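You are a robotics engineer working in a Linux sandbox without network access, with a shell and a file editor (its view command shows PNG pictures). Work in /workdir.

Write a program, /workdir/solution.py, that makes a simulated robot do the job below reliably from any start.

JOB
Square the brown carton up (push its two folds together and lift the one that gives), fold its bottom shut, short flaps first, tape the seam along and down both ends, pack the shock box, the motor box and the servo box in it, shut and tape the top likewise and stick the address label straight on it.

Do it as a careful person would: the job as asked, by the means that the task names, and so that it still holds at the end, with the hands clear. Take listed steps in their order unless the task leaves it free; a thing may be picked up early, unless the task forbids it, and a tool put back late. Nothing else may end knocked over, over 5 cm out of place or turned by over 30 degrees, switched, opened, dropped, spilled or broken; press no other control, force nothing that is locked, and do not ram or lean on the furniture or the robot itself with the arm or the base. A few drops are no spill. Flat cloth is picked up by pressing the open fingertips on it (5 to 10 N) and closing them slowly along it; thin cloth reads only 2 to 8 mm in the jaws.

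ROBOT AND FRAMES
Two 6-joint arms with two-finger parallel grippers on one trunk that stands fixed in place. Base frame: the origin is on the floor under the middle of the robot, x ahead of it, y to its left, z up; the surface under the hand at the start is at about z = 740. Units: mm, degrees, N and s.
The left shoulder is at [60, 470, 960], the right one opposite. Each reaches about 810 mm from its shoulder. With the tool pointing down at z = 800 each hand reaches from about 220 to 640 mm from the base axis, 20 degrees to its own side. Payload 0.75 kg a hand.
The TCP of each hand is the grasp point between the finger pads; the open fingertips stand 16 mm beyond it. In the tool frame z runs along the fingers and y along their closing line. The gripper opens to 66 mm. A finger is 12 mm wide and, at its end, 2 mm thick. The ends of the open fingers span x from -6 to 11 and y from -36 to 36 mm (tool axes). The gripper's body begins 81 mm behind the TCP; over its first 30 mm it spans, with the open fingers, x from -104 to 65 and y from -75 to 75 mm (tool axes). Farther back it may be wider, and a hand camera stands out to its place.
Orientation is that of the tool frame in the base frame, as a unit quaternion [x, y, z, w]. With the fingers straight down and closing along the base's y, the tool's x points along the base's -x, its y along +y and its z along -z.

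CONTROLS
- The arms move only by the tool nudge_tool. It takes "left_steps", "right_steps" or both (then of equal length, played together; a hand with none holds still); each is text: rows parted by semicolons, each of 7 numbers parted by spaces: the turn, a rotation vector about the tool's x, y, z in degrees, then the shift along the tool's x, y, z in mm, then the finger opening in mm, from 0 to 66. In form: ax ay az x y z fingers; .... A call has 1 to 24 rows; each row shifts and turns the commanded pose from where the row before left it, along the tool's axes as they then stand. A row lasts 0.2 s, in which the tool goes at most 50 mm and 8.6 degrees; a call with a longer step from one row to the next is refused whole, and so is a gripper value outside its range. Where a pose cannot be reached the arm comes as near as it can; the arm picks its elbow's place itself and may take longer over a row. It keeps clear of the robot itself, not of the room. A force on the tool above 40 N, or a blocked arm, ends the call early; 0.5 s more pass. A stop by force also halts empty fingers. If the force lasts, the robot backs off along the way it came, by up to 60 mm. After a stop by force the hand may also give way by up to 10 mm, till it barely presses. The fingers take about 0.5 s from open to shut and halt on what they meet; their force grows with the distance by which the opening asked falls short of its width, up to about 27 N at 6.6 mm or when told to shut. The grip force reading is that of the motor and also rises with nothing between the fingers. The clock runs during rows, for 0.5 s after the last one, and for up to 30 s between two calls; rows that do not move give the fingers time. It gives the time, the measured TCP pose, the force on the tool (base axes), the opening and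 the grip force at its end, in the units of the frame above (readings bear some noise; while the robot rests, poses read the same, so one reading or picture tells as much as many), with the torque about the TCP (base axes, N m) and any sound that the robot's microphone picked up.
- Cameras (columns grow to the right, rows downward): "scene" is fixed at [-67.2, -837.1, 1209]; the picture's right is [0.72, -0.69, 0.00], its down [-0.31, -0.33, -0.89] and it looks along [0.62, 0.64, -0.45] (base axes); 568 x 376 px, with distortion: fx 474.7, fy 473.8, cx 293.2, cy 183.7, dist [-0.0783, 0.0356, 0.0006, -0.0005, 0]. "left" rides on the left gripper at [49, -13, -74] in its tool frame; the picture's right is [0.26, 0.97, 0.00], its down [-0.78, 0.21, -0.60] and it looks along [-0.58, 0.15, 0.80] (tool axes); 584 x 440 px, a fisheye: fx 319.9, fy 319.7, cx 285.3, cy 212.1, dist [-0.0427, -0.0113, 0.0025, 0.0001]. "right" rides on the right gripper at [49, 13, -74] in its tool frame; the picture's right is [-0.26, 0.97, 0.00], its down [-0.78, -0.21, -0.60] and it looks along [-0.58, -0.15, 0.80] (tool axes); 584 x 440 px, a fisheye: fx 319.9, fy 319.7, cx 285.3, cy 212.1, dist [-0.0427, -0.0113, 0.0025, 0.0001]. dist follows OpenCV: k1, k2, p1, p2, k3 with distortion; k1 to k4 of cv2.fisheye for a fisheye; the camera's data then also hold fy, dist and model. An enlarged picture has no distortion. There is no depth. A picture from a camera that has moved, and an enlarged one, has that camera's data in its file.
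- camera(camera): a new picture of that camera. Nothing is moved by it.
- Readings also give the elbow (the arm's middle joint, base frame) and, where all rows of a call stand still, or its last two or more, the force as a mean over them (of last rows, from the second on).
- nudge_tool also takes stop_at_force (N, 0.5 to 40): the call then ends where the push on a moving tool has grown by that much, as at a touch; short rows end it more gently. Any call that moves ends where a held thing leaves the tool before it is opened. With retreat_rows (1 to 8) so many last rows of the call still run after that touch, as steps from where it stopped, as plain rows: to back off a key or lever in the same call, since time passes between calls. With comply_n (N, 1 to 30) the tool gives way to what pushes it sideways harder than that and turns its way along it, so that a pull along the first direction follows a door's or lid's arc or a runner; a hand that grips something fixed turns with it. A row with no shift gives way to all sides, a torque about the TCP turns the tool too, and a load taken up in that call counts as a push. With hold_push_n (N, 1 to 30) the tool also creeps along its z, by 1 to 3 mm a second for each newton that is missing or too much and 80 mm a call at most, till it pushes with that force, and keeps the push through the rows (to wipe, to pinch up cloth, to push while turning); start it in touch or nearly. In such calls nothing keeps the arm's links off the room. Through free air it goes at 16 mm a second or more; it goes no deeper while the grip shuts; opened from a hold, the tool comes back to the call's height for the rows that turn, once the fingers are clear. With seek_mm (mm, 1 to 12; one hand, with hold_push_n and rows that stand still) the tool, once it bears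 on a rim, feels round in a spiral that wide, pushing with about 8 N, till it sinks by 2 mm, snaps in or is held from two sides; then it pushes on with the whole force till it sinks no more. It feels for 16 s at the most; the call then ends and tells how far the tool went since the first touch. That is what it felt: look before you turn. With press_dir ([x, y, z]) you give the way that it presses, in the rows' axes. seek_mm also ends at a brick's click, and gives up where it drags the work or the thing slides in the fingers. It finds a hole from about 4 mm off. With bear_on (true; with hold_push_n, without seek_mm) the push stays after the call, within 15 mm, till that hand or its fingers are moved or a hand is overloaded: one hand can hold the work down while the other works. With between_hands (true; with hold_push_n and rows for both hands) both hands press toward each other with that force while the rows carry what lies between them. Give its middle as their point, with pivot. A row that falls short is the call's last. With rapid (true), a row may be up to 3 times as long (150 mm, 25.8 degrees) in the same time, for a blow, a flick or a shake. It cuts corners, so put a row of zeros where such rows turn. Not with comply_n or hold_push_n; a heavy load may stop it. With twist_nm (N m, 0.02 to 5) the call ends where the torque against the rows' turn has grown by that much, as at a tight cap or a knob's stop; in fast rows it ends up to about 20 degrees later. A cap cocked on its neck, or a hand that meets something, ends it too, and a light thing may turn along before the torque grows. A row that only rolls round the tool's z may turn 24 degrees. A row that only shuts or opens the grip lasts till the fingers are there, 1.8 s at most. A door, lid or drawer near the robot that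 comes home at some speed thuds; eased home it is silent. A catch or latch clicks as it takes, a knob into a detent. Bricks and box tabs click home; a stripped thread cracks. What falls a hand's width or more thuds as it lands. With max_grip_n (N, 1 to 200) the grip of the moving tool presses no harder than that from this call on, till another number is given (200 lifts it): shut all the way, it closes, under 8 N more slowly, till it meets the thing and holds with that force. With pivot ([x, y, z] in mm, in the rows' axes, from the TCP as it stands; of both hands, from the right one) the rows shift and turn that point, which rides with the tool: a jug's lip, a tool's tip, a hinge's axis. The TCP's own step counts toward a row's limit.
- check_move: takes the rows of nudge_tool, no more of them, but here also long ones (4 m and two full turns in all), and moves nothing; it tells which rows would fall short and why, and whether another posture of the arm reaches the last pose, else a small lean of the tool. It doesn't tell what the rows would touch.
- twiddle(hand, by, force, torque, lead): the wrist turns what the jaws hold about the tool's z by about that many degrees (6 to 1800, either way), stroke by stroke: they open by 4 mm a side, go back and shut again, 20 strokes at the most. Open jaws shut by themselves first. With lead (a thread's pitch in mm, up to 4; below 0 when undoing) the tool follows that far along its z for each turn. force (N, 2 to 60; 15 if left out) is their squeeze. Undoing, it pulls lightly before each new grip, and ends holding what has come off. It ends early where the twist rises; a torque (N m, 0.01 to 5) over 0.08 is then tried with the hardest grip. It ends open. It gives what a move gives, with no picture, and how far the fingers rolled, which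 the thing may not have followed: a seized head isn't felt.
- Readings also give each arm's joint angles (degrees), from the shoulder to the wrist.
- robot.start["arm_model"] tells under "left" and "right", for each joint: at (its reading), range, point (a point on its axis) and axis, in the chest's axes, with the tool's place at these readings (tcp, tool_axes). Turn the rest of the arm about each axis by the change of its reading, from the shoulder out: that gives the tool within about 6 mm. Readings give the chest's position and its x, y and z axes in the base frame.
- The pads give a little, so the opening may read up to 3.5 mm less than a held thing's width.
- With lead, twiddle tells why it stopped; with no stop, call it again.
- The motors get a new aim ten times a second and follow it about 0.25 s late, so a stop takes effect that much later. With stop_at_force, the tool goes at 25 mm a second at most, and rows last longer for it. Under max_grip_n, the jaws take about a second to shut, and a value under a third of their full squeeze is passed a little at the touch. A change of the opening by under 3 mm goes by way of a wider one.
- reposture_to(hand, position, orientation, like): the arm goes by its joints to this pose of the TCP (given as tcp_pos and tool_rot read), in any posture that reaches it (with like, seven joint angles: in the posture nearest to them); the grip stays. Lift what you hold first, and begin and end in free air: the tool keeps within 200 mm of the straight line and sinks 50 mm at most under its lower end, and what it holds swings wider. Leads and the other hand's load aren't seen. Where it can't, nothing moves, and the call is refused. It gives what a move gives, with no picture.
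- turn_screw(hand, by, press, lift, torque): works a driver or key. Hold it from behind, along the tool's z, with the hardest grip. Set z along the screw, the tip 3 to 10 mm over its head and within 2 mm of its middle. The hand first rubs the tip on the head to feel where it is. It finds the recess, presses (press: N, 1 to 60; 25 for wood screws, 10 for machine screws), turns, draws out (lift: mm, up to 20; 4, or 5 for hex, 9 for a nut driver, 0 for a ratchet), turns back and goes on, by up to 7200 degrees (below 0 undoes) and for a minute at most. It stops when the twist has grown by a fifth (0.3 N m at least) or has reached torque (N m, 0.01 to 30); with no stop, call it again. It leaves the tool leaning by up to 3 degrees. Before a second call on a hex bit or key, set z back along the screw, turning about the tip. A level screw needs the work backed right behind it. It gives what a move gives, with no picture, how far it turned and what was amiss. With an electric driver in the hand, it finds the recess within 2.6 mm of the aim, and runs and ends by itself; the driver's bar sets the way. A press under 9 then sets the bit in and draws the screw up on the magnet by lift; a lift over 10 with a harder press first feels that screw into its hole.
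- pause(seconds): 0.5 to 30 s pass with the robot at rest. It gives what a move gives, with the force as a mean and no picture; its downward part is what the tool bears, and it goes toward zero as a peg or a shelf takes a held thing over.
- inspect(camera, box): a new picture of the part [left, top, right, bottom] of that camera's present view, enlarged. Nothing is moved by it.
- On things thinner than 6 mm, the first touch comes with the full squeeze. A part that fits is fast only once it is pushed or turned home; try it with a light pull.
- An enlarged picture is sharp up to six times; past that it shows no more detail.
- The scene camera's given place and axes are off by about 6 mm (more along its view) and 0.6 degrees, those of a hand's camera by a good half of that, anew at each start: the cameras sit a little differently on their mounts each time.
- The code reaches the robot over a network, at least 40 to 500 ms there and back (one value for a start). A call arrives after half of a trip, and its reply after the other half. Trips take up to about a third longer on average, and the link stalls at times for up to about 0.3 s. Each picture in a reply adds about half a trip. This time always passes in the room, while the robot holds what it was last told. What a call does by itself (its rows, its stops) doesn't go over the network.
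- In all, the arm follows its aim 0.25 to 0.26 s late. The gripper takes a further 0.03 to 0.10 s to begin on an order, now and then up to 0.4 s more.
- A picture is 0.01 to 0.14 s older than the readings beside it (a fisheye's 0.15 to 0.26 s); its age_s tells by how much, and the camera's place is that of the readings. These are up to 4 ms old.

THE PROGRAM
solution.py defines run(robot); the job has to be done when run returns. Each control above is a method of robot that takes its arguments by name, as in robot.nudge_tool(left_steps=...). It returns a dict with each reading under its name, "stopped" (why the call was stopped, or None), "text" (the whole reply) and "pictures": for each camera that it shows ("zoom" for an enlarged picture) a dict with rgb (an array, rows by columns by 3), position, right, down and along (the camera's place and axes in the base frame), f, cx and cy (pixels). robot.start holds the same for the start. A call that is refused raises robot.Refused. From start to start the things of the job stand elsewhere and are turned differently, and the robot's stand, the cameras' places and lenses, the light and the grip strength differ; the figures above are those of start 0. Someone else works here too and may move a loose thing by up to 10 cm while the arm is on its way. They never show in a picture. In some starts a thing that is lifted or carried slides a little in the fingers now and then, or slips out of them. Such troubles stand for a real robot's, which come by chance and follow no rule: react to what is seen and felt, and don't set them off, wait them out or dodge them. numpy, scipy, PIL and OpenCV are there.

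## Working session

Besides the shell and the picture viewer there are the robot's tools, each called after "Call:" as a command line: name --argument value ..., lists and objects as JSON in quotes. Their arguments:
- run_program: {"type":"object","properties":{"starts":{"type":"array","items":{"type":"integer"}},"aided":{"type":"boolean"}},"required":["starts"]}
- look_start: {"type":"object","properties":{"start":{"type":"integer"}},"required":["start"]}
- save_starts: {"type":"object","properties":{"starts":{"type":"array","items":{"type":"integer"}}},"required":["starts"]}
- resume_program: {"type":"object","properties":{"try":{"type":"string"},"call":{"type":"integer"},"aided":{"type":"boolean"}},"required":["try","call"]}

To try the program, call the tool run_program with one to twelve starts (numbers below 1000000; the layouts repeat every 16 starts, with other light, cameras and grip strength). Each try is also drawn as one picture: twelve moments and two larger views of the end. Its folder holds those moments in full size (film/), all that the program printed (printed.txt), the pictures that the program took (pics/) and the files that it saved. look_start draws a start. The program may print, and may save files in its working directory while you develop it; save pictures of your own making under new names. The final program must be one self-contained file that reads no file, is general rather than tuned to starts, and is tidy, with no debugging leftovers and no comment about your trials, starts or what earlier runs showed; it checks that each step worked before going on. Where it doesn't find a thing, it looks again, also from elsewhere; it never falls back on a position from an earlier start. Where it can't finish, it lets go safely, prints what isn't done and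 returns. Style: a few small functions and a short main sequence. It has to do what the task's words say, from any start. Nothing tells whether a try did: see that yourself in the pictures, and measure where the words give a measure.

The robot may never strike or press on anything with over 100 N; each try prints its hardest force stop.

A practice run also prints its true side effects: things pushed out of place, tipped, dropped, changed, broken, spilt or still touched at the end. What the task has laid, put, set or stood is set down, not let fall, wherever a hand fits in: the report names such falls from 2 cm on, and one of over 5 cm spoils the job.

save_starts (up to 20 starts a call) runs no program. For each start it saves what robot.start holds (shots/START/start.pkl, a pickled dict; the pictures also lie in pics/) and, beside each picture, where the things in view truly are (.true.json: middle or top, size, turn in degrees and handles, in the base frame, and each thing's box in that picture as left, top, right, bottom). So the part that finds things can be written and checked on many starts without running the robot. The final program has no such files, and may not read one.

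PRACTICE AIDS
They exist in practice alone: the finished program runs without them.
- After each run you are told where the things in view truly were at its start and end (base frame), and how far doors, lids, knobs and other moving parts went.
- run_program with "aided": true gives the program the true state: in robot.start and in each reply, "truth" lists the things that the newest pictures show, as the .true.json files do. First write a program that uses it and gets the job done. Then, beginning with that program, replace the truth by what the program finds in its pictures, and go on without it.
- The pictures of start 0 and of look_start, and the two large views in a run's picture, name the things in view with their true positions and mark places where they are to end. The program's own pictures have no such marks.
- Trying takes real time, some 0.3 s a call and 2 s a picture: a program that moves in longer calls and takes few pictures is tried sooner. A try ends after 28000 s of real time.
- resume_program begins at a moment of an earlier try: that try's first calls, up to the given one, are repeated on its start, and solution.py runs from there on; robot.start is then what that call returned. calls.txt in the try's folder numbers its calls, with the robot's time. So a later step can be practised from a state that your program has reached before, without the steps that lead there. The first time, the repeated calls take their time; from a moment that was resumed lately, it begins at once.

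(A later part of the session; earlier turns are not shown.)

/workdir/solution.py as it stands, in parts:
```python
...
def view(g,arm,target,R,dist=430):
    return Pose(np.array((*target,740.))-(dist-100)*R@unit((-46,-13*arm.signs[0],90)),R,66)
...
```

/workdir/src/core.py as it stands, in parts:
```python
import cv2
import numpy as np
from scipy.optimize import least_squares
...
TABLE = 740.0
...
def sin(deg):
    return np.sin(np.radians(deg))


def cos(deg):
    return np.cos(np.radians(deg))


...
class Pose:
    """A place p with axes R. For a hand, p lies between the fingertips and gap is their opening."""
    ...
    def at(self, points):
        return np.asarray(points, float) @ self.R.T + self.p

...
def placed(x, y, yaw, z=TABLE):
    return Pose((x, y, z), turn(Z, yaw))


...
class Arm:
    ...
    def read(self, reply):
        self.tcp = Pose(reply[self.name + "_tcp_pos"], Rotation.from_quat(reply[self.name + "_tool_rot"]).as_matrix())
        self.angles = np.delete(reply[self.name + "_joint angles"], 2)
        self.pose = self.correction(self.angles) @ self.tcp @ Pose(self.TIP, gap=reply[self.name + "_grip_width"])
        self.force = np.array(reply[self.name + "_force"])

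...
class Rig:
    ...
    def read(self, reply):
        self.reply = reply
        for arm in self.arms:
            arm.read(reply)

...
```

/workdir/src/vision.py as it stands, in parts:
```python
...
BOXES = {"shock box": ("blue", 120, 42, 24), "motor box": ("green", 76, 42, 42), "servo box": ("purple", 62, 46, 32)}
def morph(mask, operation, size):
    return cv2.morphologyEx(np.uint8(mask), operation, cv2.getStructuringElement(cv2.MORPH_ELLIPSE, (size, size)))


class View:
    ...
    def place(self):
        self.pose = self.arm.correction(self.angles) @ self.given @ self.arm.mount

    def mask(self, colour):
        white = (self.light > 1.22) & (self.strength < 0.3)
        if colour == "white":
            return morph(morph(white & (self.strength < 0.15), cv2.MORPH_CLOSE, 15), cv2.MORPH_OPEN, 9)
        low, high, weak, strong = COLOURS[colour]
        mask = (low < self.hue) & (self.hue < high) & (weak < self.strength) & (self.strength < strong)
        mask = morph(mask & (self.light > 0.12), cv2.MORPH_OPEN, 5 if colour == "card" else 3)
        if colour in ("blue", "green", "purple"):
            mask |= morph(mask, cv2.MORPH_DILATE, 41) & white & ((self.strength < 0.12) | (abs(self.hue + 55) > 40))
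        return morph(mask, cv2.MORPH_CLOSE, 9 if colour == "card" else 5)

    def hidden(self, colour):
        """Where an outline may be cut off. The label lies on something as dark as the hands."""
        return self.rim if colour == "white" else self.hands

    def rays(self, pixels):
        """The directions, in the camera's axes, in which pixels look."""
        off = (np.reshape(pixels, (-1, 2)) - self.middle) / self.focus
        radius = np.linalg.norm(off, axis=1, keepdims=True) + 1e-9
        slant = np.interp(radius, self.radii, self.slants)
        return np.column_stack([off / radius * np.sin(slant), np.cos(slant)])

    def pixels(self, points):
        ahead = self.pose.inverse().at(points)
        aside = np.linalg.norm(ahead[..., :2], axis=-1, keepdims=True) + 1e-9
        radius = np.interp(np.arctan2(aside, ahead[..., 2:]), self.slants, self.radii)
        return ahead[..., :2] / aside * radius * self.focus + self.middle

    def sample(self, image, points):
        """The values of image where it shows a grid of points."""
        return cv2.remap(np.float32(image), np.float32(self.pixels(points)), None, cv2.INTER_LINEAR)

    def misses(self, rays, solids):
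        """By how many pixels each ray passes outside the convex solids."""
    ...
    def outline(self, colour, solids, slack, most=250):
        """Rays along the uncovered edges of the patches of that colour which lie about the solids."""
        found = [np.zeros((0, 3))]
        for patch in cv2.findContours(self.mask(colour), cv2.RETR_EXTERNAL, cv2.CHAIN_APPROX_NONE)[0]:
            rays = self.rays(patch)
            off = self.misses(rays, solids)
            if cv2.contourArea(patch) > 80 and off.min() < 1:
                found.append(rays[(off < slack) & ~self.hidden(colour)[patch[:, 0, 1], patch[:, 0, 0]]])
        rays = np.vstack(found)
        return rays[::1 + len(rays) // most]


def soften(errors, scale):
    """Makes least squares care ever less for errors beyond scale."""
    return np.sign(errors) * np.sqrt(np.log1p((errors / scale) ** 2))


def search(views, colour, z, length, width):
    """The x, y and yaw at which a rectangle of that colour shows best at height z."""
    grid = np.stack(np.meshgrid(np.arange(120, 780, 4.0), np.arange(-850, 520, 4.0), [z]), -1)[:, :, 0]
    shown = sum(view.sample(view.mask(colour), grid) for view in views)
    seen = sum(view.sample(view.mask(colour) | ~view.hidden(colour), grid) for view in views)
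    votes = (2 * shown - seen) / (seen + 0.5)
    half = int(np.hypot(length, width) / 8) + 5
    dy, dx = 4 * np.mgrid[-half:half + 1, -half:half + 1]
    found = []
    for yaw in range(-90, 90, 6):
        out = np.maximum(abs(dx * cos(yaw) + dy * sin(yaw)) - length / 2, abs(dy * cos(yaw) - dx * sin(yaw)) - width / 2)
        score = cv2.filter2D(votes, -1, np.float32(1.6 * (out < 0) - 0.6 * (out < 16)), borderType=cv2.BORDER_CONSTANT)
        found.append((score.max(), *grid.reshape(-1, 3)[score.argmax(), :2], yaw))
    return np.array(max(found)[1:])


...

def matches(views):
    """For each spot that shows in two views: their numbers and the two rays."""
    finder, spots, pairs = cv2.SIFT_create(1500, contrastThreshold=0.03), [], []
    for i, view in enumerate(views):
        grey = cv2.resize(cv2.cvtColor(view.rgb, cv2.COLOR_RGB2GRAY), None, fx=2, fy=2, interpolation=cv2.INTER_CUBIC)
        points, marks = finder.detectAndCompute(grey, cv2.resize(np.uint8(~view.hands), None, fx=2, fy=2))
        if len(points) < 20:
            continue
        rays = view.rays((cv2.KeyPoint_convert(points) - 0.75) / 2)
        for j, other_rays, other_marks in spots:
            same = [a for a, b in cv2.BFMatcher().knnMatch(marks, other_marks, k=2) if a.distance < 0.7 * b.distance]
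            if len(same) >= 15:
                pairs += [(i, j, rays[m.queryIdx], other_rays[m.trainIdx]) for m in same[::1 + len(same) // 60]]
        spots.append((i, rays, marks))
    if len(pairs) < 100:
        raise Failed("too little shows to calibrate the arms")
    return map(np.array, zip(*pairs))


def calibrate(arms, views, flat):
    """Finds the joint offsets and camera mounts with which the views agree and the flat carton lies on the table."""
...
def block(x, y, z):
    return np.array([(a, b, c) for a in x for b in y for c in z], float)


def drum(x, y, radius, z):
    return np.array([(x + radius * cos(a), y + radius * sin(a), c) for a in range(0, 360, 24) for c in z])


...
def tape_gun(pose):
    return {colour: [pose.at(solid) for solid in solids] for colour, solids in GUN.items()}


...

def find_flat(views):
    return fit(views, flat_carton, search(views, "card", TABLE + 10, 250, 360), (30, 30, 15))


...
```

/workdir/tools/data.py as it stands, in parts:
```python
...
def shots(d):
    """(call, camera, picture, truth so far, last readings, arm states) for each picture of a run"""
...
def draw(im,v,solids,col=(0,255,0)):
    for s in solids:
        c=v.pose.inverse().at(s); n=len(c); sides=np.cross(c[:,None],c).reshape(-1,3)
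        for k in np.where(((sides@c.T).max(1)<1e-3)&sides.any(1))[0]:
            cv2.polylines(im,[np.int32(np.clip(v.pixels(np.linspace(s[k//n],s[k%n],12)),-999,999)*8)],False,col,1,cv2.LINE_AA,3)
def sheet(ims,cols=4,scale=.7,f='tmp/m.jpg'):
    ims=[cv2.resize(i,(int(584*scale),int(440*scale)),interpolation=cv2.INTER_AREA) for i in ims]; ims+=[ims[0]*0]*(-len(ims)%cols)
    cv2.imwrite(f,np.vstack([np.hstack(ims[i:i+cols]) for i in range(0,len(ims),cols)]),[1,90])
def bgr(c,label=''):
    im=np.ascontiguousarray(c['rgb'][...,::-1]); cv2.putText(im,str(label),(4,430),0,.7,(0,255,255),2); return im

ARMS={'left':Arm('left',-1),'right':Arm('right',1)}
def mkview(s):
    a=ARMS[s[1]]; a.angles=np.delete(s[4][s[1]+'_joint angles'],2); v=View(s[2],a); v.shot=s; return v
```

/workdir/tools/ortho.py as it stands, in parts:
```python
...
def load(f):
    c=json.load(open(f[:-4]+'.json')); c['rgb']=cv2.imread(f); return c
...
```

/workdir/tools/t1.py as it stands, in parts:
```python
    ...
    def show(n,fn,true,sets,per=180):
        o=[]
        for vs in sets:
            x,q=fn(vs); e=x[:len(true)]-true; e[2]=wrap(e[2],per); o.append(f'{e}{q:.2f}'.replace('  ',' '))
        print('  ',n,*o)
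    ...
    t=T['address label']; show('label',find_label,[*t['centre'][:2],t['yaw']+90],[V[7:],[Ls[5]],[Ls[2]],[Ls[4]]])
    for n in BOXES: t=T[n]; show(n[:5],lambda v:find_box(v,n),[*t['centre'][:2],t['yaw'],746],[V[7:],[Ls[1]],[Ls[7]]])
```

View /workdir/start0/pics/000_scene.png

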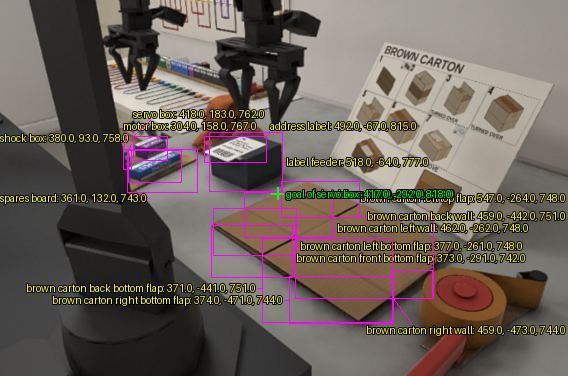

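View /workdir/tmp/top.jpg

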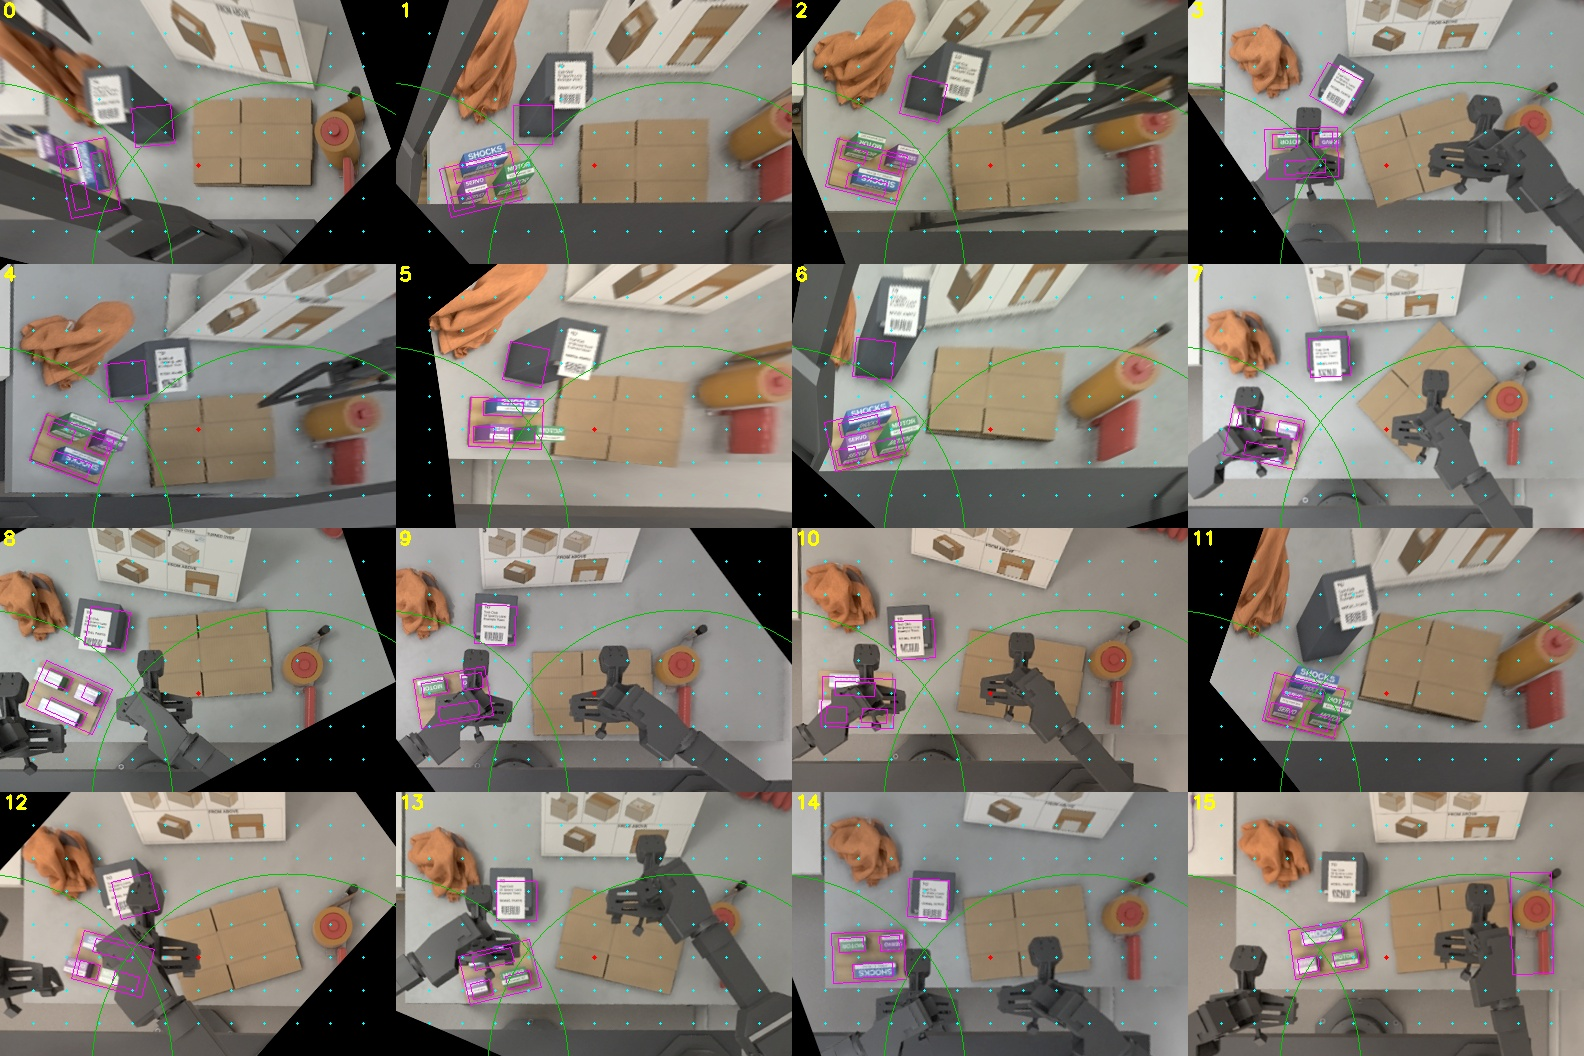

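```bash
cd /workdir && time python3 tools/t1.py; ls runs | tr '\n' ' '
```

```text
runs/052_start0 0.49 0.48 [array([-0.7, -0.1, -0. ,  1.3,  1.1, -2.1]), array([ 0.9,  0.1, -0.3, -1.2,  0. , -0.5])] 8
   flat [-1.1 0.4 0.5]0.93 [-1.3 1.1 0.4]0.92 [-1.2 -1.6 0.5]0.89 [0.3 0.4 1. ]0.90
   gun [  7.7  2.2 -177.8]0.92 [ 10.6  2.5 -177.9]0.80 [  5.9  0.2 -179.1]0.87 [158.5 -0.7 161.5]0.29
   label [-2.3 0.9 -0.1]0.80 [ 42.7 355.8 -5.6]0.78 [-0.9 -2.4 1. ]0.77 [ 53.2 298.6 -4.5]0.74
   shock [-3.9 0.3 0.1 0.4]0.74 [-0.3 -5.6 -1.9 -8.1]0.79 [ 3. -4.2 0.8 -7.9]0.60
   motor [-4.4 0.3 0.3 0.1]0.67 [-2.6 -1. -0.1 -5.8]0.68 [-1. -0.7 0.4 -5. ]0.70
   servo [-4.  0.4 -0.5 -0.6]0.71 [-2. -0.7 0.7 -5.9]0.87 [ 1.2 0.  0.2 -6.5]0.73
runs/052_start13 0.41 0.4 [array([ 0.2,  0. , -0.5,  1.1, -1.7,  0.6]), array([ 0.1, -0.2,  0.2, -1.2, -1. , -0.2])] 8
   flat [ 2.9 -4. -0.2]0.97 [ 2.7 -3.7 -0.5]0.91 [ 2.6 -6.4 -0.4]0.90 [ 3.1 -4.1 0. ]0.92
   gun [  5.5  -1.5 -178.6]0.91 [  4.5  -1.1 -179.2]0.84 [ 7.6 -2.5 179.6]0.91 [ 11.6 -3. 179.8]0.80
   label [ 5.1 -5.6 -0.4]0.88 [ 6.6 -6.6 -0.3]0.63 [ 7.5 -8.1 -0.8]0.68 [ 6.4 -3. -0.4]0.88
   shock [ 5.3 -3.9 -0.1 1.2]0.65 [11.8 -7.5 1. -7.6]0.76 [27.2 -3.8 1.4 -5.3]0.44
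   motor [ 4.7 -2.3 -0.6 1.6]0.74 [ 8.3 -7.6 0.5 -5.7]0.79 [-11.4  5. -88.6 -2.7]0.64
   servo [ 5.7 -4.1 0.2 0.8]0.69 [ 8.1 -5. -0.7 -5.1]0.88 [10.6 -4.7 -0.1 -5. ]0.64
runs/052_start15 0.17 0.51 [array([ 0.8,  0.3, -0.6, -0.4, -1.4, -3.3]), array([-1.8, -0.2,  0. ,  3.5,  0.8,  1.2])] 9
   flat [-3. -3.7 -0.7]0.95 [-3.1 -4.1 -1. ]0.90 [-2.1 -5.6 0. ]0.92 [-2.2 -3.6 -0.8]0.91
   gun [ -1.  -1.6 -179.5]0.94 [ -2.4 -2.2 178.6]0.89 [137.8 54.8 102.1]0.29 [  0.5  -0.5 -179.1]0.79
   label [ 4.1 -5.2 -0.3]0.69 [ 1.9 -11.6 -1.9]0.74 [ 5.5 -13.5 -1.1]0.85 [ 5. -4.1 -0.4]0.92
   shock [ 1.1 -4.7 0.1 1.6]0.67 [ 7.6 -9.5 2.2 -6. ]0.72 [ 7.8 -12.4 -0.2 -5. ]0.51
   motor [ 1.3 -4.3 0.7 0.1]0.68 [ 4.7 -10.1  2.6 -5.1]0.84 [-67. 98. -9. -3.]0.00
   servo [ 1.7 -4. -0.5 2.8]0.74 [ 5.1 -8.1 0.4 -5.1]0.87 [ 9.2 -11.7 -2.2 -4.5]0.70
runs/052_start7 0.27 0.49 [array([ 0.6, -0.1,  0.3,  0.7, -2.2, -0.2]), array([-0.3, -0.1,  0.2, -0.8,  1.7,  4.5])] 8
   flat [-5. -7. -1.1]0.95 [-4.5 -6.5 -0.9]0.92 [-4.2 -7.2 -0.5]0.90 [-6.2 -7.1 -1.5]0.92
   gun [ -1.9  -4.3 -179.1]0.90 [ -0.3  -4.6 -179.7]0.76 [ -2.  -4.8 179.3]0.91 [ 4.3 -5.6 179.6]0.88
   label [ 0.2 -8. -0.9]0.71 [-0.4 -7.8 -1.5]0.88 [ 0.7 -9.9 -2.4]0.79 [ 0.6 -7. -1. ]0.74
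   shock [ 2.1 -5.8 -1.1 -1.8]0.66 [ 8.4 -6.7 -0.6 -5.6]0.59 [11.2 -7.1 -0.2 -3. ]0.40
   motor [ 2.7 -4.6 -1.2 -0.8]0.59 [ 3.1 -5.7 2.8 -5.6]0.64 [27.7 -5.3 1.5 -6.5]0.52
   servo [ 0.2 -5.1 -0.6 0.4]0.71 [ 6.9 -9.8 -2.7 -6.8]0.88 [ 18.3 -10.4  1.8 -4.4]0.65
003_start0 003_start8 004_start0 005_start0 006_start6 007_start6 008_start6 009_start6 010_start6 011_start6 012_start10 014_start10 015_start10 016_start6 017_start6 018_start6 019_start10 020_start6 021_start6 022_start14 022_start15 023_start6 024_start6 025_start6 026_start6 027_start6 028_start6 029_start6 030_start6 031_start6 032_start6 033_start6 034_start6 035_start6 036_start6 037_start6 038_start6 039_start6 040_start6 041_start6 042_start6 043_start6 044_start6 045_start6 046_start6 047_start6 048_start6 049_start6 050_start6 051_start0 051_start1 051_start11 051_start13 051_start15 051_start2 051_start3 051_start4 051_start5 051_start6 051_start7 051_start9 052_start0 052_start13 052_start15 052_start7 
real	0m43.138s
user	0m52.380s
sys	0m2.752s
```

```bash
cd /workdir && cat > tools/t2.py <<'E'
exec(open('tools/data.py').read())
S=shots('runs/052_start0'); Ls=[s for s in S if s[1]=='left']; Rs=[s for s in S if s[1]=='right']
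sheet([bgr(Rs[i][2],f'R{i}') for i in (8,1,2,7,6,5,3,9)]+[bgr(Ls[i][2],f'L{i}') for i in (1,4,7,2,8,10,9,5)],4,.68)
E
python3 tools/t2.py
```

```text
(no output)
```

View /workdir/tmp/m.jpg

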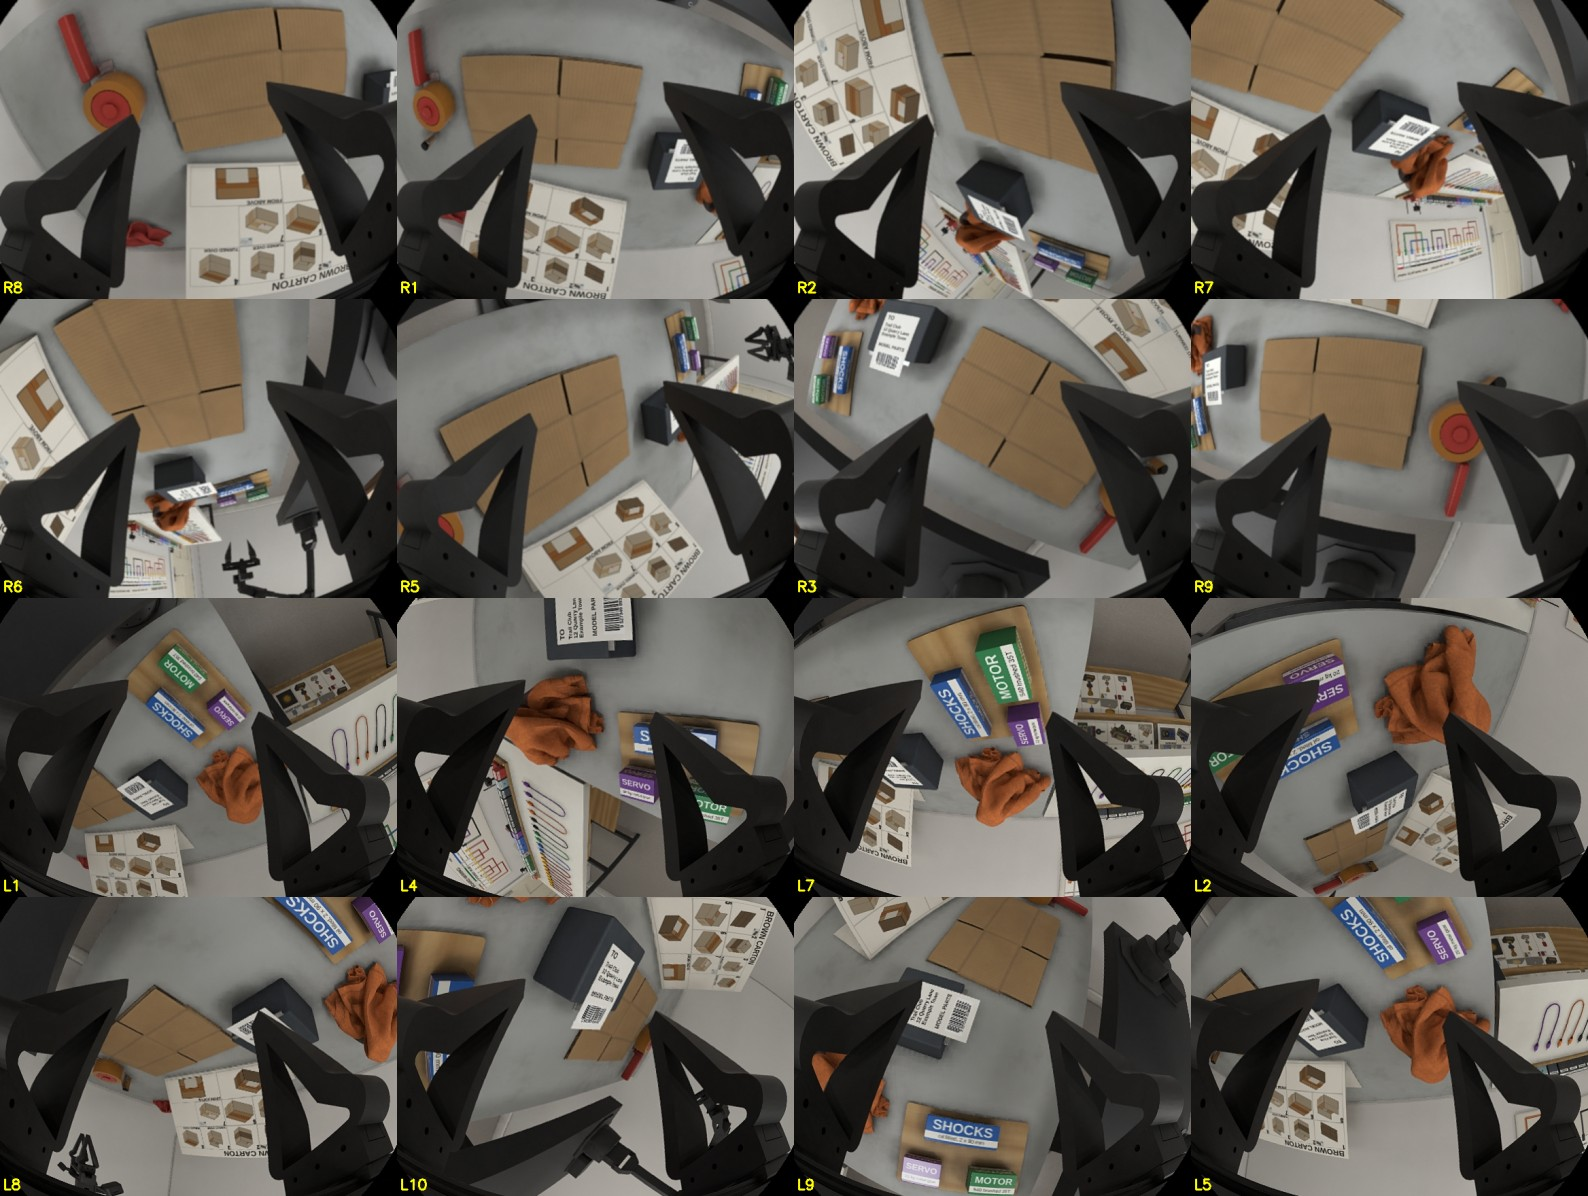

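```bash
cd /workdir && python3 - <<'E'
s=open('src/vision.py').read()
a=s.index('def search('); b=s.index('def matches(')
s=s[:a]+'''def search(views, colour, z, length, width, near=None):
    """The x, y and yaw at which a rectangle of that colour shows best at height z."""
    grid = np.stack(np.meshgrid(np.arange(120, 780, 4.0), np.arange(-850, 520, 4.0), [z]), -1)[:, :, 0]
    shown = sum(view.sample(view.mask(colour), grid) for view in views)
    seen = sum(view.sample(view.mask(colour) | ~view.hidden(colour), grid) for view in views)
    votes = (2 * shown - seen) / (seen + 0.5)
    half = int(np.hypot(length, width) / 8) + 5
    dy, dx = 4 * np.mgrid[-half:half + 1, -half:half + 1]
    found = []
    for yaw in range(-90, 90, 6):
        out = np.maximum(abs(dx * cos(yaw) + dy * sin(yaw)) - length / 2, abs(dy * cos(yaw) - dx * sin(yaw)) - width / 2)
        score = cv2.filter2D(votes, -1, np.float32(1.6 * (out < 0) - 0.6 * (out < 16)), borderType=cv2.BORDER_CONSTANT)
        if near is not None:
            score *= np.linalg.norm(grid[..., :2] - near[:2], axis=2) < 150
        found.append((score.max(), *grid.reshape(-1, 3)[score.argmax(), :2], yaw))
    return np.array(max(found)[1:])


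def fit(views, model, guess, spread, slack=30):
    """Fits the numbers of model, which gives solids by colour, to the outlines in views.

    Returns the numbers and, from 0 to 1, how well the model then agrees with the views."""
    guess, spread = np.array(guess, float), np.array(spread, float)

    def errors(steps):
        solids = model(guess + steps * spread)
        return np.concatenate([view.misses(rays, solids[colour]) for view, colour, rays in sights])

    steps = np.zeros(len(guess))
    for scale in (slack * 0.4, 4, 1.5):
        shown = model(guess + steps * spread).items()
        sights = [(view, colour, view.outline(colour, solids, slack)) for view in views for colour, solids in shown]
        steps = least_squares(lambda s: np.r_[soften(errors(s), scale), s], steps, max_nfev=12).x
        slack = min(slack, 30)
    numbers, left = guess + steps * spread, abs(errors(steps))
    filled = np.concatenate([view.filled(*shape) for view in views for shape in model(numbers).items()])
    return numbers, (left < 3).sum() / (len(left) + 20) * filled.sum() / (len(filled) + 0.1)


def best(fits):
    return max(fits, key=lambda found: found[1])


'''+s[b:]
s=s.replace('''        return rays[::1 + len(rays) // most]
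''','''        return rays[::1 + len(rays) // most]

    def filled(self, colour, solids):
        """For points within the solids that are in plain view, whether they show that colour."""
        points = np.vstack([0.85 * solid + 0.15 * solid.mean(0) for solid in solids])[None]
        shown = self.sample(morph(self.mask(colour), cv2.MORPH_DILATE, 7), points)[0] > 0.5
        return shown[shown | (self.sample(~self.hidden(colour), points)[0] > 0.5)]
''')
s=s.replace('''    def mask(self, colour):
''','''    @functools.cache
    def mask(self, colour):
''')
a=s.index('def find_flat(')
s=s[:a]+'''def find_flat(views, near=None):
    return fit(views, flat_carton, search(views, "card", TABLE + 10, 250, 360, near), (30, 30, 15))


def find_gun(views, near=None):
    x, y, yaw = search(views, "red", TABLE + 38, 120, 24, near)
    return best(fit(views, lambda n: tape_gun(placed(*n, TABLE + 29)), (x, y, yaw + more), (20, 20, 15)) for more in (0, 180))


def find_label(views, near=None):
    sheet = block((-57, 57), (-38, 38), (75,))
    guess = search(views, "white", TABLE + 75, 114, 76, near)
    return fit(views, lambda n: {"white": [placed(*n).at(sheet)]}, guess, (15, 15, 10), 12)


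def find_box(name, views, near=None):
    colour, length, width, height = BOXES[name]
    solid = block((1 - length / 2, length / 2 - 1), (1 - width / 2, width / 2 - 1), (4, height + 2))
    x, y, yaw = search(views, colour, TABLE + height * 0.8, length, width, near)
    return best(fit(views, lambda n: {colour: [placed(*n).at(solid)]}, (x, y, yaw + more), (20, 20, 40)) for more in (0, 60, -60))
'''
open('src/vision.py','w').write(s)
c=open('src/core.py').read()
c=c.replace('import cv2\n','import functools\n\nimport cv2\n',1)
open('src/core.py','w').write(c)
t=open('tools/t1.py').read()
t=t.replace("x,q=fn(vs)","x,q=fn(vs,None if len(vs)>1 else np.array(true)+30)").replace("lambda v:find_box(v,n),[*t['centre'][:2],t['yaw'],746]","lambda v,k:find_box(n,v,k),[*t['centre'][:2],t['yaw']]")
open('tools/t1.py','w').write(t)
E
time python3 tools/t1.py; tail -12 runs/051_start6/solution.py | cut -c1-250
```

```text
runs/052_start0 0.48 0.48 [array([-0.7, -0.1, -0. ,  1.3,  1.1, -2.1]), array([ 0.9,  0.1, -0.3, -1.2,  0. , -0.5])] 8
   flat [-1.1 0.4 0.5]0.89 [-1.3 1.1 0.4]0.91 [-1.2 -1.6 0.5]0.89 [0.3 0.4 1. ]0.90
   gun [9.3 2.5 0.2]0.65 [ 8.6 2.5 -0.1]0.51 [5.5 0. 0.4]0.63 [159.5  0.3 163. ]0.11
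   label [-2.3 0.9 -0.1]0.61 [-2. -1.2 1.1]0.34 [-0.9 -2.4 1. ]0.75 [-2.6 1.3 0. ]0.87
   shock [-2.3 -1.7 1.3]0.57 [-2.3 -3.8 0.6]0.89 [-1.7 -3.1 1.1]0.59
   motor [-3.7 -1.7 0.5]0.68 [-2.6 -1.6 -0.1]0.88 [-2.5 -1.5 0.4]0.86
   servo [-2.1 -0.7 0.1]0.58 [-3.4 -0.6 1.2]0.86 [-3.2 -0.3 0.8]0.90
runs/052_start13 0.41 0.4 [array([ 0.2,  0. , -0.5,  1.1, -1.7,  0.6]), array([ 0.1, -0.2,  0.2, -1.2, -1. , -0.2])] 8
   flat [ 2.9 -4. -0.2]0.97 [ 2.7 -3.7 -0.5]0.91 [ 2.6 -6.4 -0.4]0.89 [ 3.1 -4.1 0. ]0.91
   gun [ 9.9 -1.9 0.8]0.57 [10.9 -1.1 -0.3]0.57 [ 7.6 -2.3 0.6]0.62 [ 11.6 -3. 179.8]0.78
   label [ 5.1 -5.6 -0.4]0.81 [ 6.6 -6.6 -0.3]0.62 [ 7.5 -8.1 -0.8]0.67 [ 6.4 -3. -0.4]0.86
   shock [ 9.1 -5.3 -0.3]0.54 [10.8 -5.9 -0.1]0.89 [16.1 -4.5 -5.5]0.42
   motor [ 7.1 -4.8 -1.5]0.53 [ 7.8 -5.7 0. ]0.78 [23.4 2.5 35.1]0.36
   servo [ 6.9 -4.3 2.1]0.61 [ 7.8 -4.5 -1.1]0.87 [11.5 -4.  1.6]0.82
runs/052_start15 0.13 0.51 [array([ 0.8,  0.3, -0.6, -0.4, -1.4, -3.3]), array([-1.8, -0.2,  0. ,  3.5,  0.8,  1.2])] 9
   flat [-3. -3.7 -0.7]0.95 [-3.1 -4.1 -1. ]0.89 [-2.1 -5.6 0. ]0.91 [-2.2 -3.6 -0.8]0.91
   gun [ 3. -1.5 0.6]0.56 [ 1.4 -1.9 0.6]0.58 [123.5 68.6 -61.3]0.03 [  0.5  -0.5 -179.1]0.78
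   label [ 4.1 -5.2 -0.3]0.53 [ 1.9 -11.5 -1.9]0.54 [ 5.5 -13.5 -1.1]0.42 [ 5. -4.1 -0.4]0.90
   shock [ 5.3 -6.1 0.7]0.54 [ 6.5 -7.5 0.6]0.87 [ 6.8 -9.8 -0.5]0.50
   motor [ 2.4 -4.8 1.9]0.56 [ 4. -8.2 1. ]0.85 [-67. 98. -9.]0.00
   servo [ 4.4 -6.  0.8]0.59 [ 4.6 -7. -0.3]0.86 [ 9.1 -9.7 -2.9]0.77
runs/052_start7 0.27 0.49 [array([ 0.6, -0.1,  0.3,  0.7, -2.2, -0.2]), array([-0.3, -0.1,  0.2, -0.8,  1.7,  4.5])] 8
   flat [-5. -7. -1.]0.95 [-4.5 -6.5 -0.9]0.91 [-4.2 -7.2 -0.5]0.89 [-6.2 -7.1 -1.5]0.91
   gun [ 2.3 -4.7 0.2]0.57 [ 2.7 -4.9 -1.1]0.58 [-0.8 -4.8 0.2]0.58 [ 4.3 -5.6 179.6]0.86
   label [ 0.2 -8. -0.9]0.54 [-0.4 -7.8 -1.5]0.86 [ 0.7 -9.9 -2.4]0.58 [ 0.6 -7. -1. ]0.72
   shock [ 3.2 -5.8 -0.3]0.68 [ 5.6 -5.8 -0.7]0.91 [ 9. -7.5 -0.2]0.39
   motor [ 4.5 -5.2 -2.2]0.61 [ 9.6 -7.2 -1. ]0.67 [21. -6.1 1.3]0.39
   servo [ 2.3 -5.6 0.3]0.64 [ 5.1 -8.4 -0.1]0.87 [14.3 -9.3 3.8]0.57
def view(g,arm,target,R,dist=430):
    return Pose(np.array((*target,740.))-(dist-100)*R@unit((-46,-13*arm.signs[0],90)),R,66)
def main(g):
    L,R=g.arms; g.robot.quiet=True; g.robot.tell=lambda r:0
    C=(440,-270); pic(g,"left"); pic(g,"right")
    rs=[(C,(20,0,0)),(C,(0,45,-90)),(C,(50,20,-170)),(C,(110,65,180)),(C,(95,45,90)),(C,(90,20,0)),((520,-80),(50,25,0)),
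        ((480,-480),(0,0,0)),((450,-480),(30,20,-170)),((470,-480),(0,30,90)),((450,-420),(-20,20,-60),330),((470,-450),(60,10,20),330),((470,-450),(20,30,0),380)]
    ls=[((400,130),(-45,0,0)),((480,90),(-10,40,90)),((400,130),(-65,25,170)),((520,80),(-15,45,-90)),((560,40),(-35,20,0)),((400,130),(-100,15,0),330),((400,130),(-20,20,0),330),
        ((440,-200),(-60,25,0)),((420,-150),(-76,55,180)),((440,-200),(-64,50,90)),((440,-200),(-70,48,-90)),((440,-220),(-45,35,0)),((440,-230),(-85,68,180))]
    for r,l in zip(rs,ls):
        g.travel({a:view(g,a,v[0],pointing(*v[1]),*v[2:]) for a,v in ((R,r),(L,l))}); pic(g,"left"); pic(g,"right")
    g.travel({R:Pose((250,-650,1000),pointing(-30),66),L:Pose((300,450,1000),pointing(0),66)}); pic(g); zoom(g,np.array([450,-350,740]),220); zoom(g,np.array([470,60,760]),200)
real	0m44.086s
user	0m53.417s
sys	0m3.141s
```

```bash
cd /workdir && cat >> tools/data.py <<'E'
def cal(d):
    """calibrate ARMS from a survey run (cached)"""
    f='tmp/cal_'+os.path.basename(d)+'.pkl'
    S=shots(d); Ls=[mkview(s) for s in S if s[1]=='left']; Rs=[mkview(s) for s in S if s[1]=='right']
    if not os.path.exists(f):
        for a in ARMS.values(): a.offsets=np.zeros(6); a.mount=Pose()
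        [v.place() for v in Ls+Rs]
        V=[Rs[i] for i in (8,1,2,7,6,5,3)]+[Ls[i] for i in (1,4,7,2,8,10,9)]
        print('cal',calibrate(list(ARMS.values()),V,find_flat(V[:7])[0]))
        pickle.dump([(a.offsets,a.mount.p,a.mount.R) for a in ARMS.values()],open(f,'wb'))
    for a,(o,p,R) in zip(ARMS.values(),pickle.load(open(f,'rb'))): a.offsets,a.mount=o,Pose(p,R)
    [v.place() for v in Ls+Rs]; return Ls,Rs,S[-1][3]
def show(v,model,label=''):
    im=bgr(v.shot[2],label)
    for (c,s),col in zip(model.items(),((255,0,255),(255,255,0))):
        cv2.drawContours(im,cv2.findContours(v.mask(c),cv2.RETR_EXTERNAL,cv2.CHAIN_APPROX_NONE)[0],-1,col,1); draw(im,v,s)
    return im
E
cat > tools/t2.py <<'E'
exec(open('tools/data.py').read())
ims=[]
for d in ['runs/052_start0','runs/052_start13','runs/051_start6']:
    Ls,Rs,T=cal(d); n,q=find_gun([Rs[i] for i in (1,8,9,3)]); t=T['red tape gun']; print(n,q,t['handles'],t['yaw'])
    for i in (8,9,11,12):
        im=show(Rs[i],tape_gun(placed(*n,769))); u,v=np.int32(Rs[i].pixels(placed(*n,769).at((60,10,0)))); u=np.clip(u-146,0,292); v=np.clip(v-110,0,220)
        ims.append(cv2.resize(im[v:v+220,u:u+292],None,fx=2,fy=2))
sheet(ims,4,.68)
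E
python3 tools/t2.py
```

```text
cal 0.4776505217416377
[ 316.1 -662.5    1.4] 0.6387781342130213 [[308.0, -664.0, 769.0]] 1.0
cal 0.39683894978326095
[ 369.5 -598.7    0.1] 0.6777299696394435 [[361.0, -597.0, 769.0]] 0.0Traceback (most recent call last):
  File "/workdir/tools/t2.py", line 4, in <module>
    Ls,Rs,T=cal(d); n,q=find_gun([Rs[i] for i in (1,8,9,3)]); t=T['red tape gun']; print(n,q,t['handles'],t['yaw'])
            ~~~^^^
  File "<string>", line 37, in cal
IndexError: list index out of range
```

View /workdir/tmp/m.jpg

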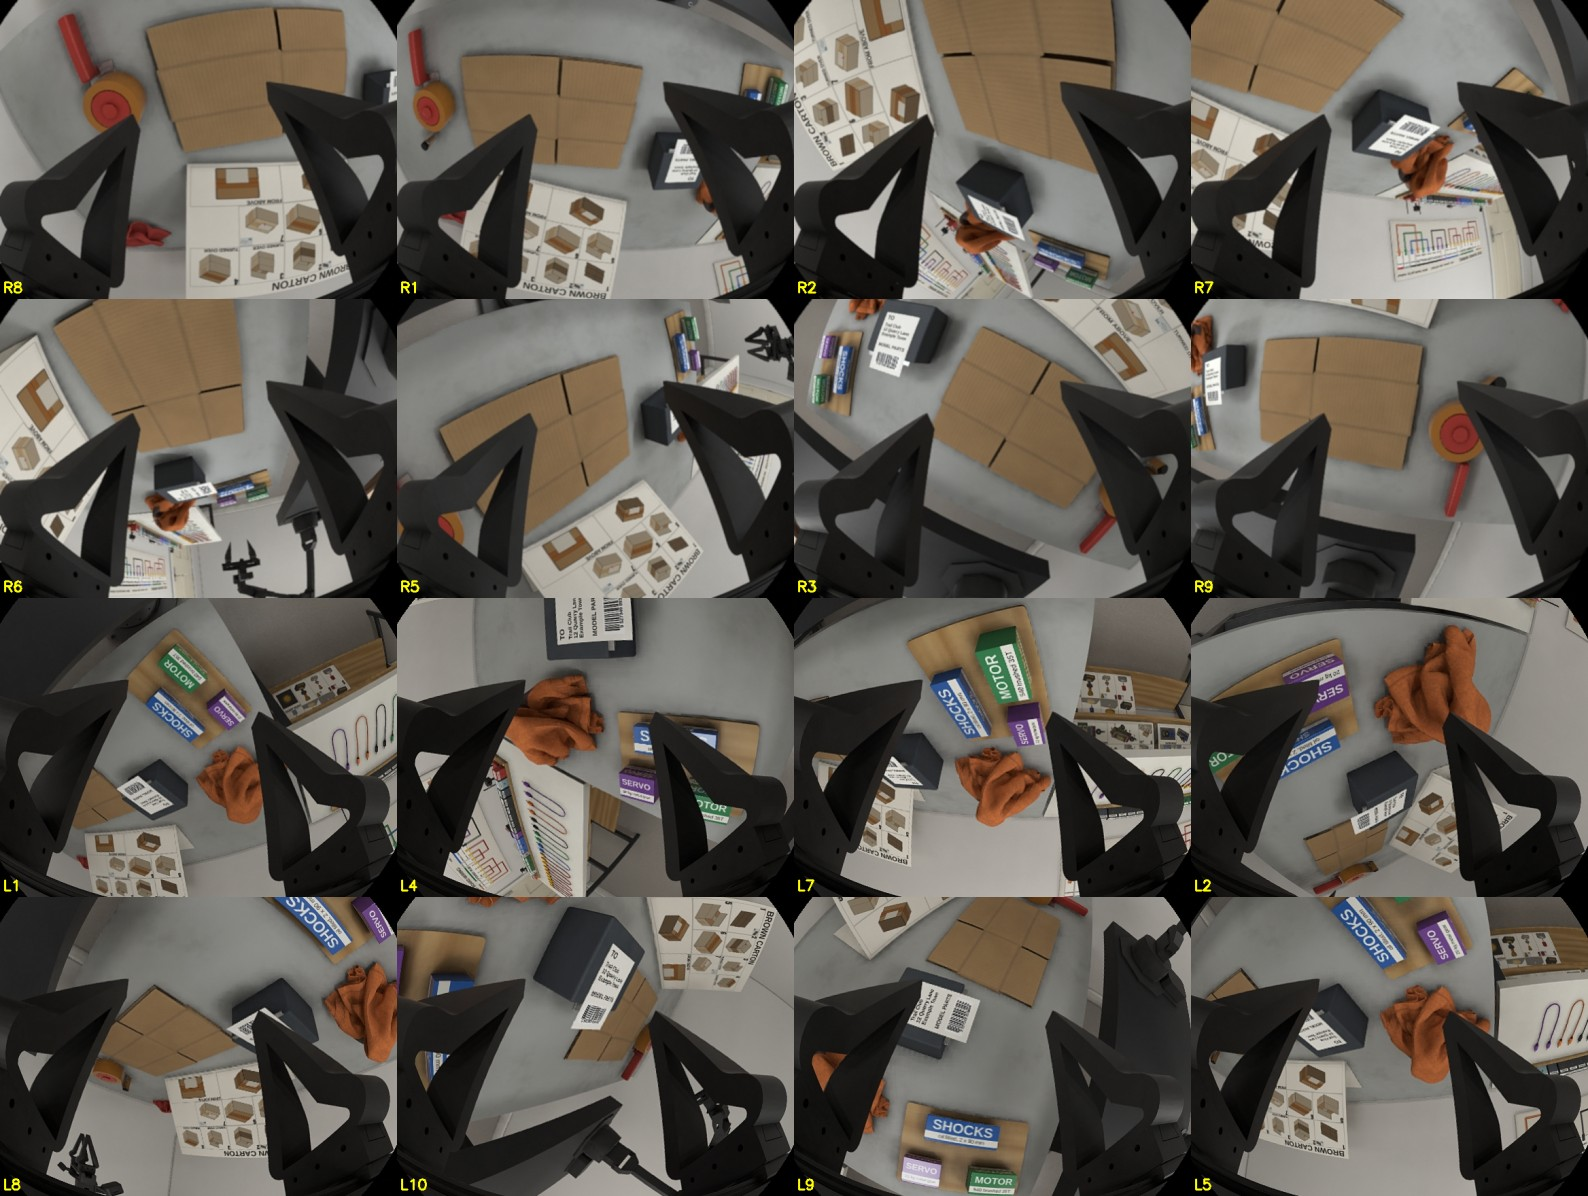

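```bash
cd /workdir && sed -i "s#,'runs/051_start6'##" tools/t2.py && python3 tools/t2.py
```

```text
[ 316.1 -662.5    1.4] 0.6387781342130213 [[308.0, -664.0, 769.0]] 1.0
[ 369.5 -598.7    0.1] 0.6777299696394435 [[361.0, -597.0, 769.0]] 0.0
```

View /workdir/tmp/m.jpg

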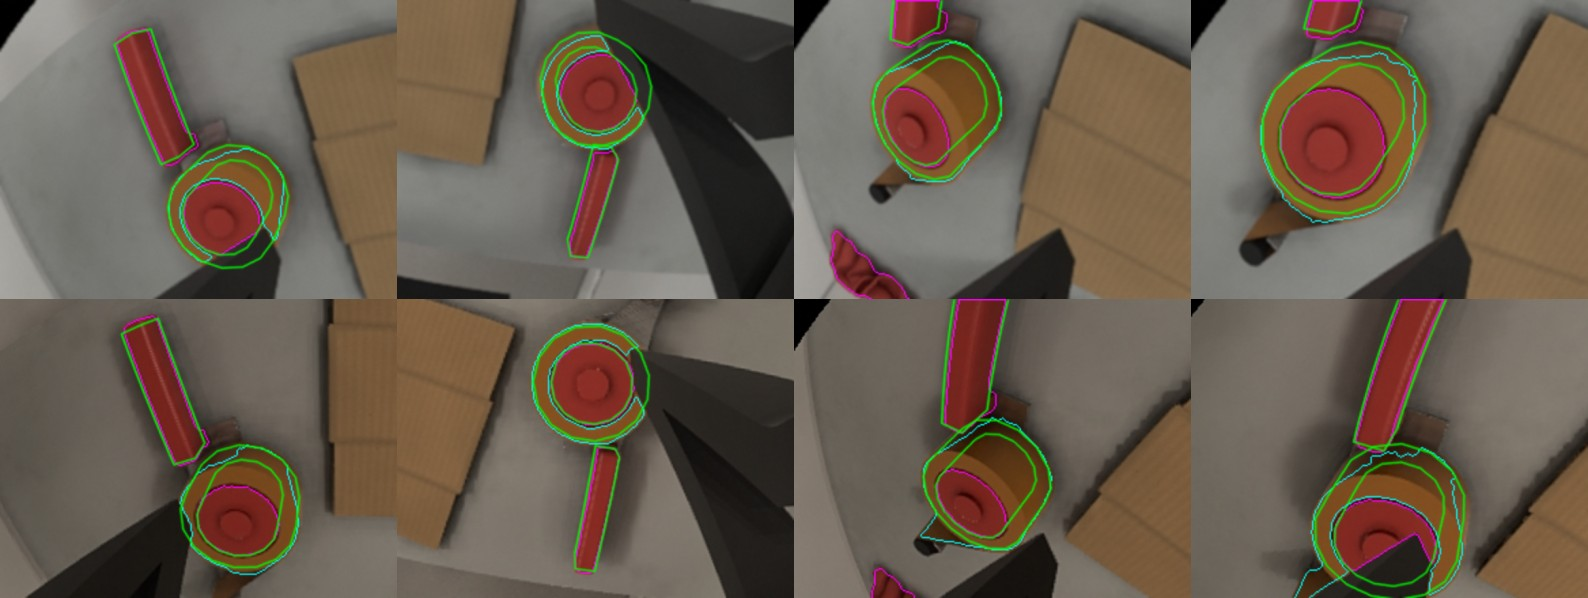

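```bash
cd /workdir && cat > tools/t2.py <<'E'
exec(open('tools/data.py').read())
for d in sorted(glob.glob('runs/052*')):
    Ls,Rs,T=cal(d); t=T['red tape gun']; V=[Rs[i] for i in (1,3,8,9,10,11,12)]
    def model(n):
        P=placed(*n[:3],769)
        return {'red':[P.at(block((-n[3],n[3]),(-n[4],n[4]),(-n[5],n[5]))),P.at(drum(n[6],n[7],n[8],(n[9],)))]}
    n,q=fit(V,model,[*t['handles'][0][:2],t['yaw'],60,10,16,123,26,35,26],[20,20,10]+[5]*7); print(n,q,t['handles'],t['yaw'])
ims=[]
for d in ['runs/047_start6','runs/048_start6','runs/049_start6']:
    S=shots(d); print(d,[(s[0],s[1][0]) for s in S if s[1]!='scene'])
    ims+=[bgr(s[2],f'{d[5:8]} {s[0]} {s[1]}') for s in S if s[1] in('left','right')]
print(len(ims)); sheet(ims[:25],5,.55)
E
python3 tools/t2.py
```

```text
[ 316.6 -662.9    2.1   63.6    8.9   14.3  123.9   26.3   36.3   25.4] 0.9325127290450365 [[308.0, -664.0, 769.0]] 1.0
[ 368.9 -598.7   -0.3   64.1    9.1   14.   123.2   26.8   36.2   24.7] 0.9593265717432021 [[361.0, -597.0, 769.0]] 0.0
cal 0.5137648533238195
[ 411.  -663.9    0.7   63.9    8.9   14.3  122.5   26.9   36.    27. ] 0.9579510636626309 [[409.0, -662.0, 769.0]] 1.0
cal 0.48669276665145234
[ 354.1 -578.7   -3.6   63.8    9.4   13.8  122.9   26.8   36.3   25.6] 0.9557964595433373 [[354.0, -574.0, 769.0]] -3.0
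runs/047_start6 [(370, 'r'), (372, 'z'), (374, 'z'), (378, 'z'), (379, 'l'), (382, 'l'), (384, 'l'), (385, 'z'), (388, 'l'), (389, 'r'), (390, 'z'), (395, 'r'), (405, 'l'), (406, 'r'), (407, 'z'), (414, 'l'), (418, 'l'), (421, 'l'), (422, 'z')]
runs/048_start6 []
runs/049_start6 [(408, 'l'), (409, 'r'), (416, 'l'), (421, 'l'), (424, 'l'), (426, 'z'), (429, 'l'), (432, 'l'), (435, 'l'), (439, 'z'), (440, 'l'), (445, 'z'), (455, 'z'), (466, 'r'), (468, 'z'), (471, 'r'), (473, 'l'), (475, 'l'), (477, 'l'), (479, 'l'), (480, 'z'), (482, 'z'), (484, 'z'), (486, 'z'), (487, 'l')]
28
```

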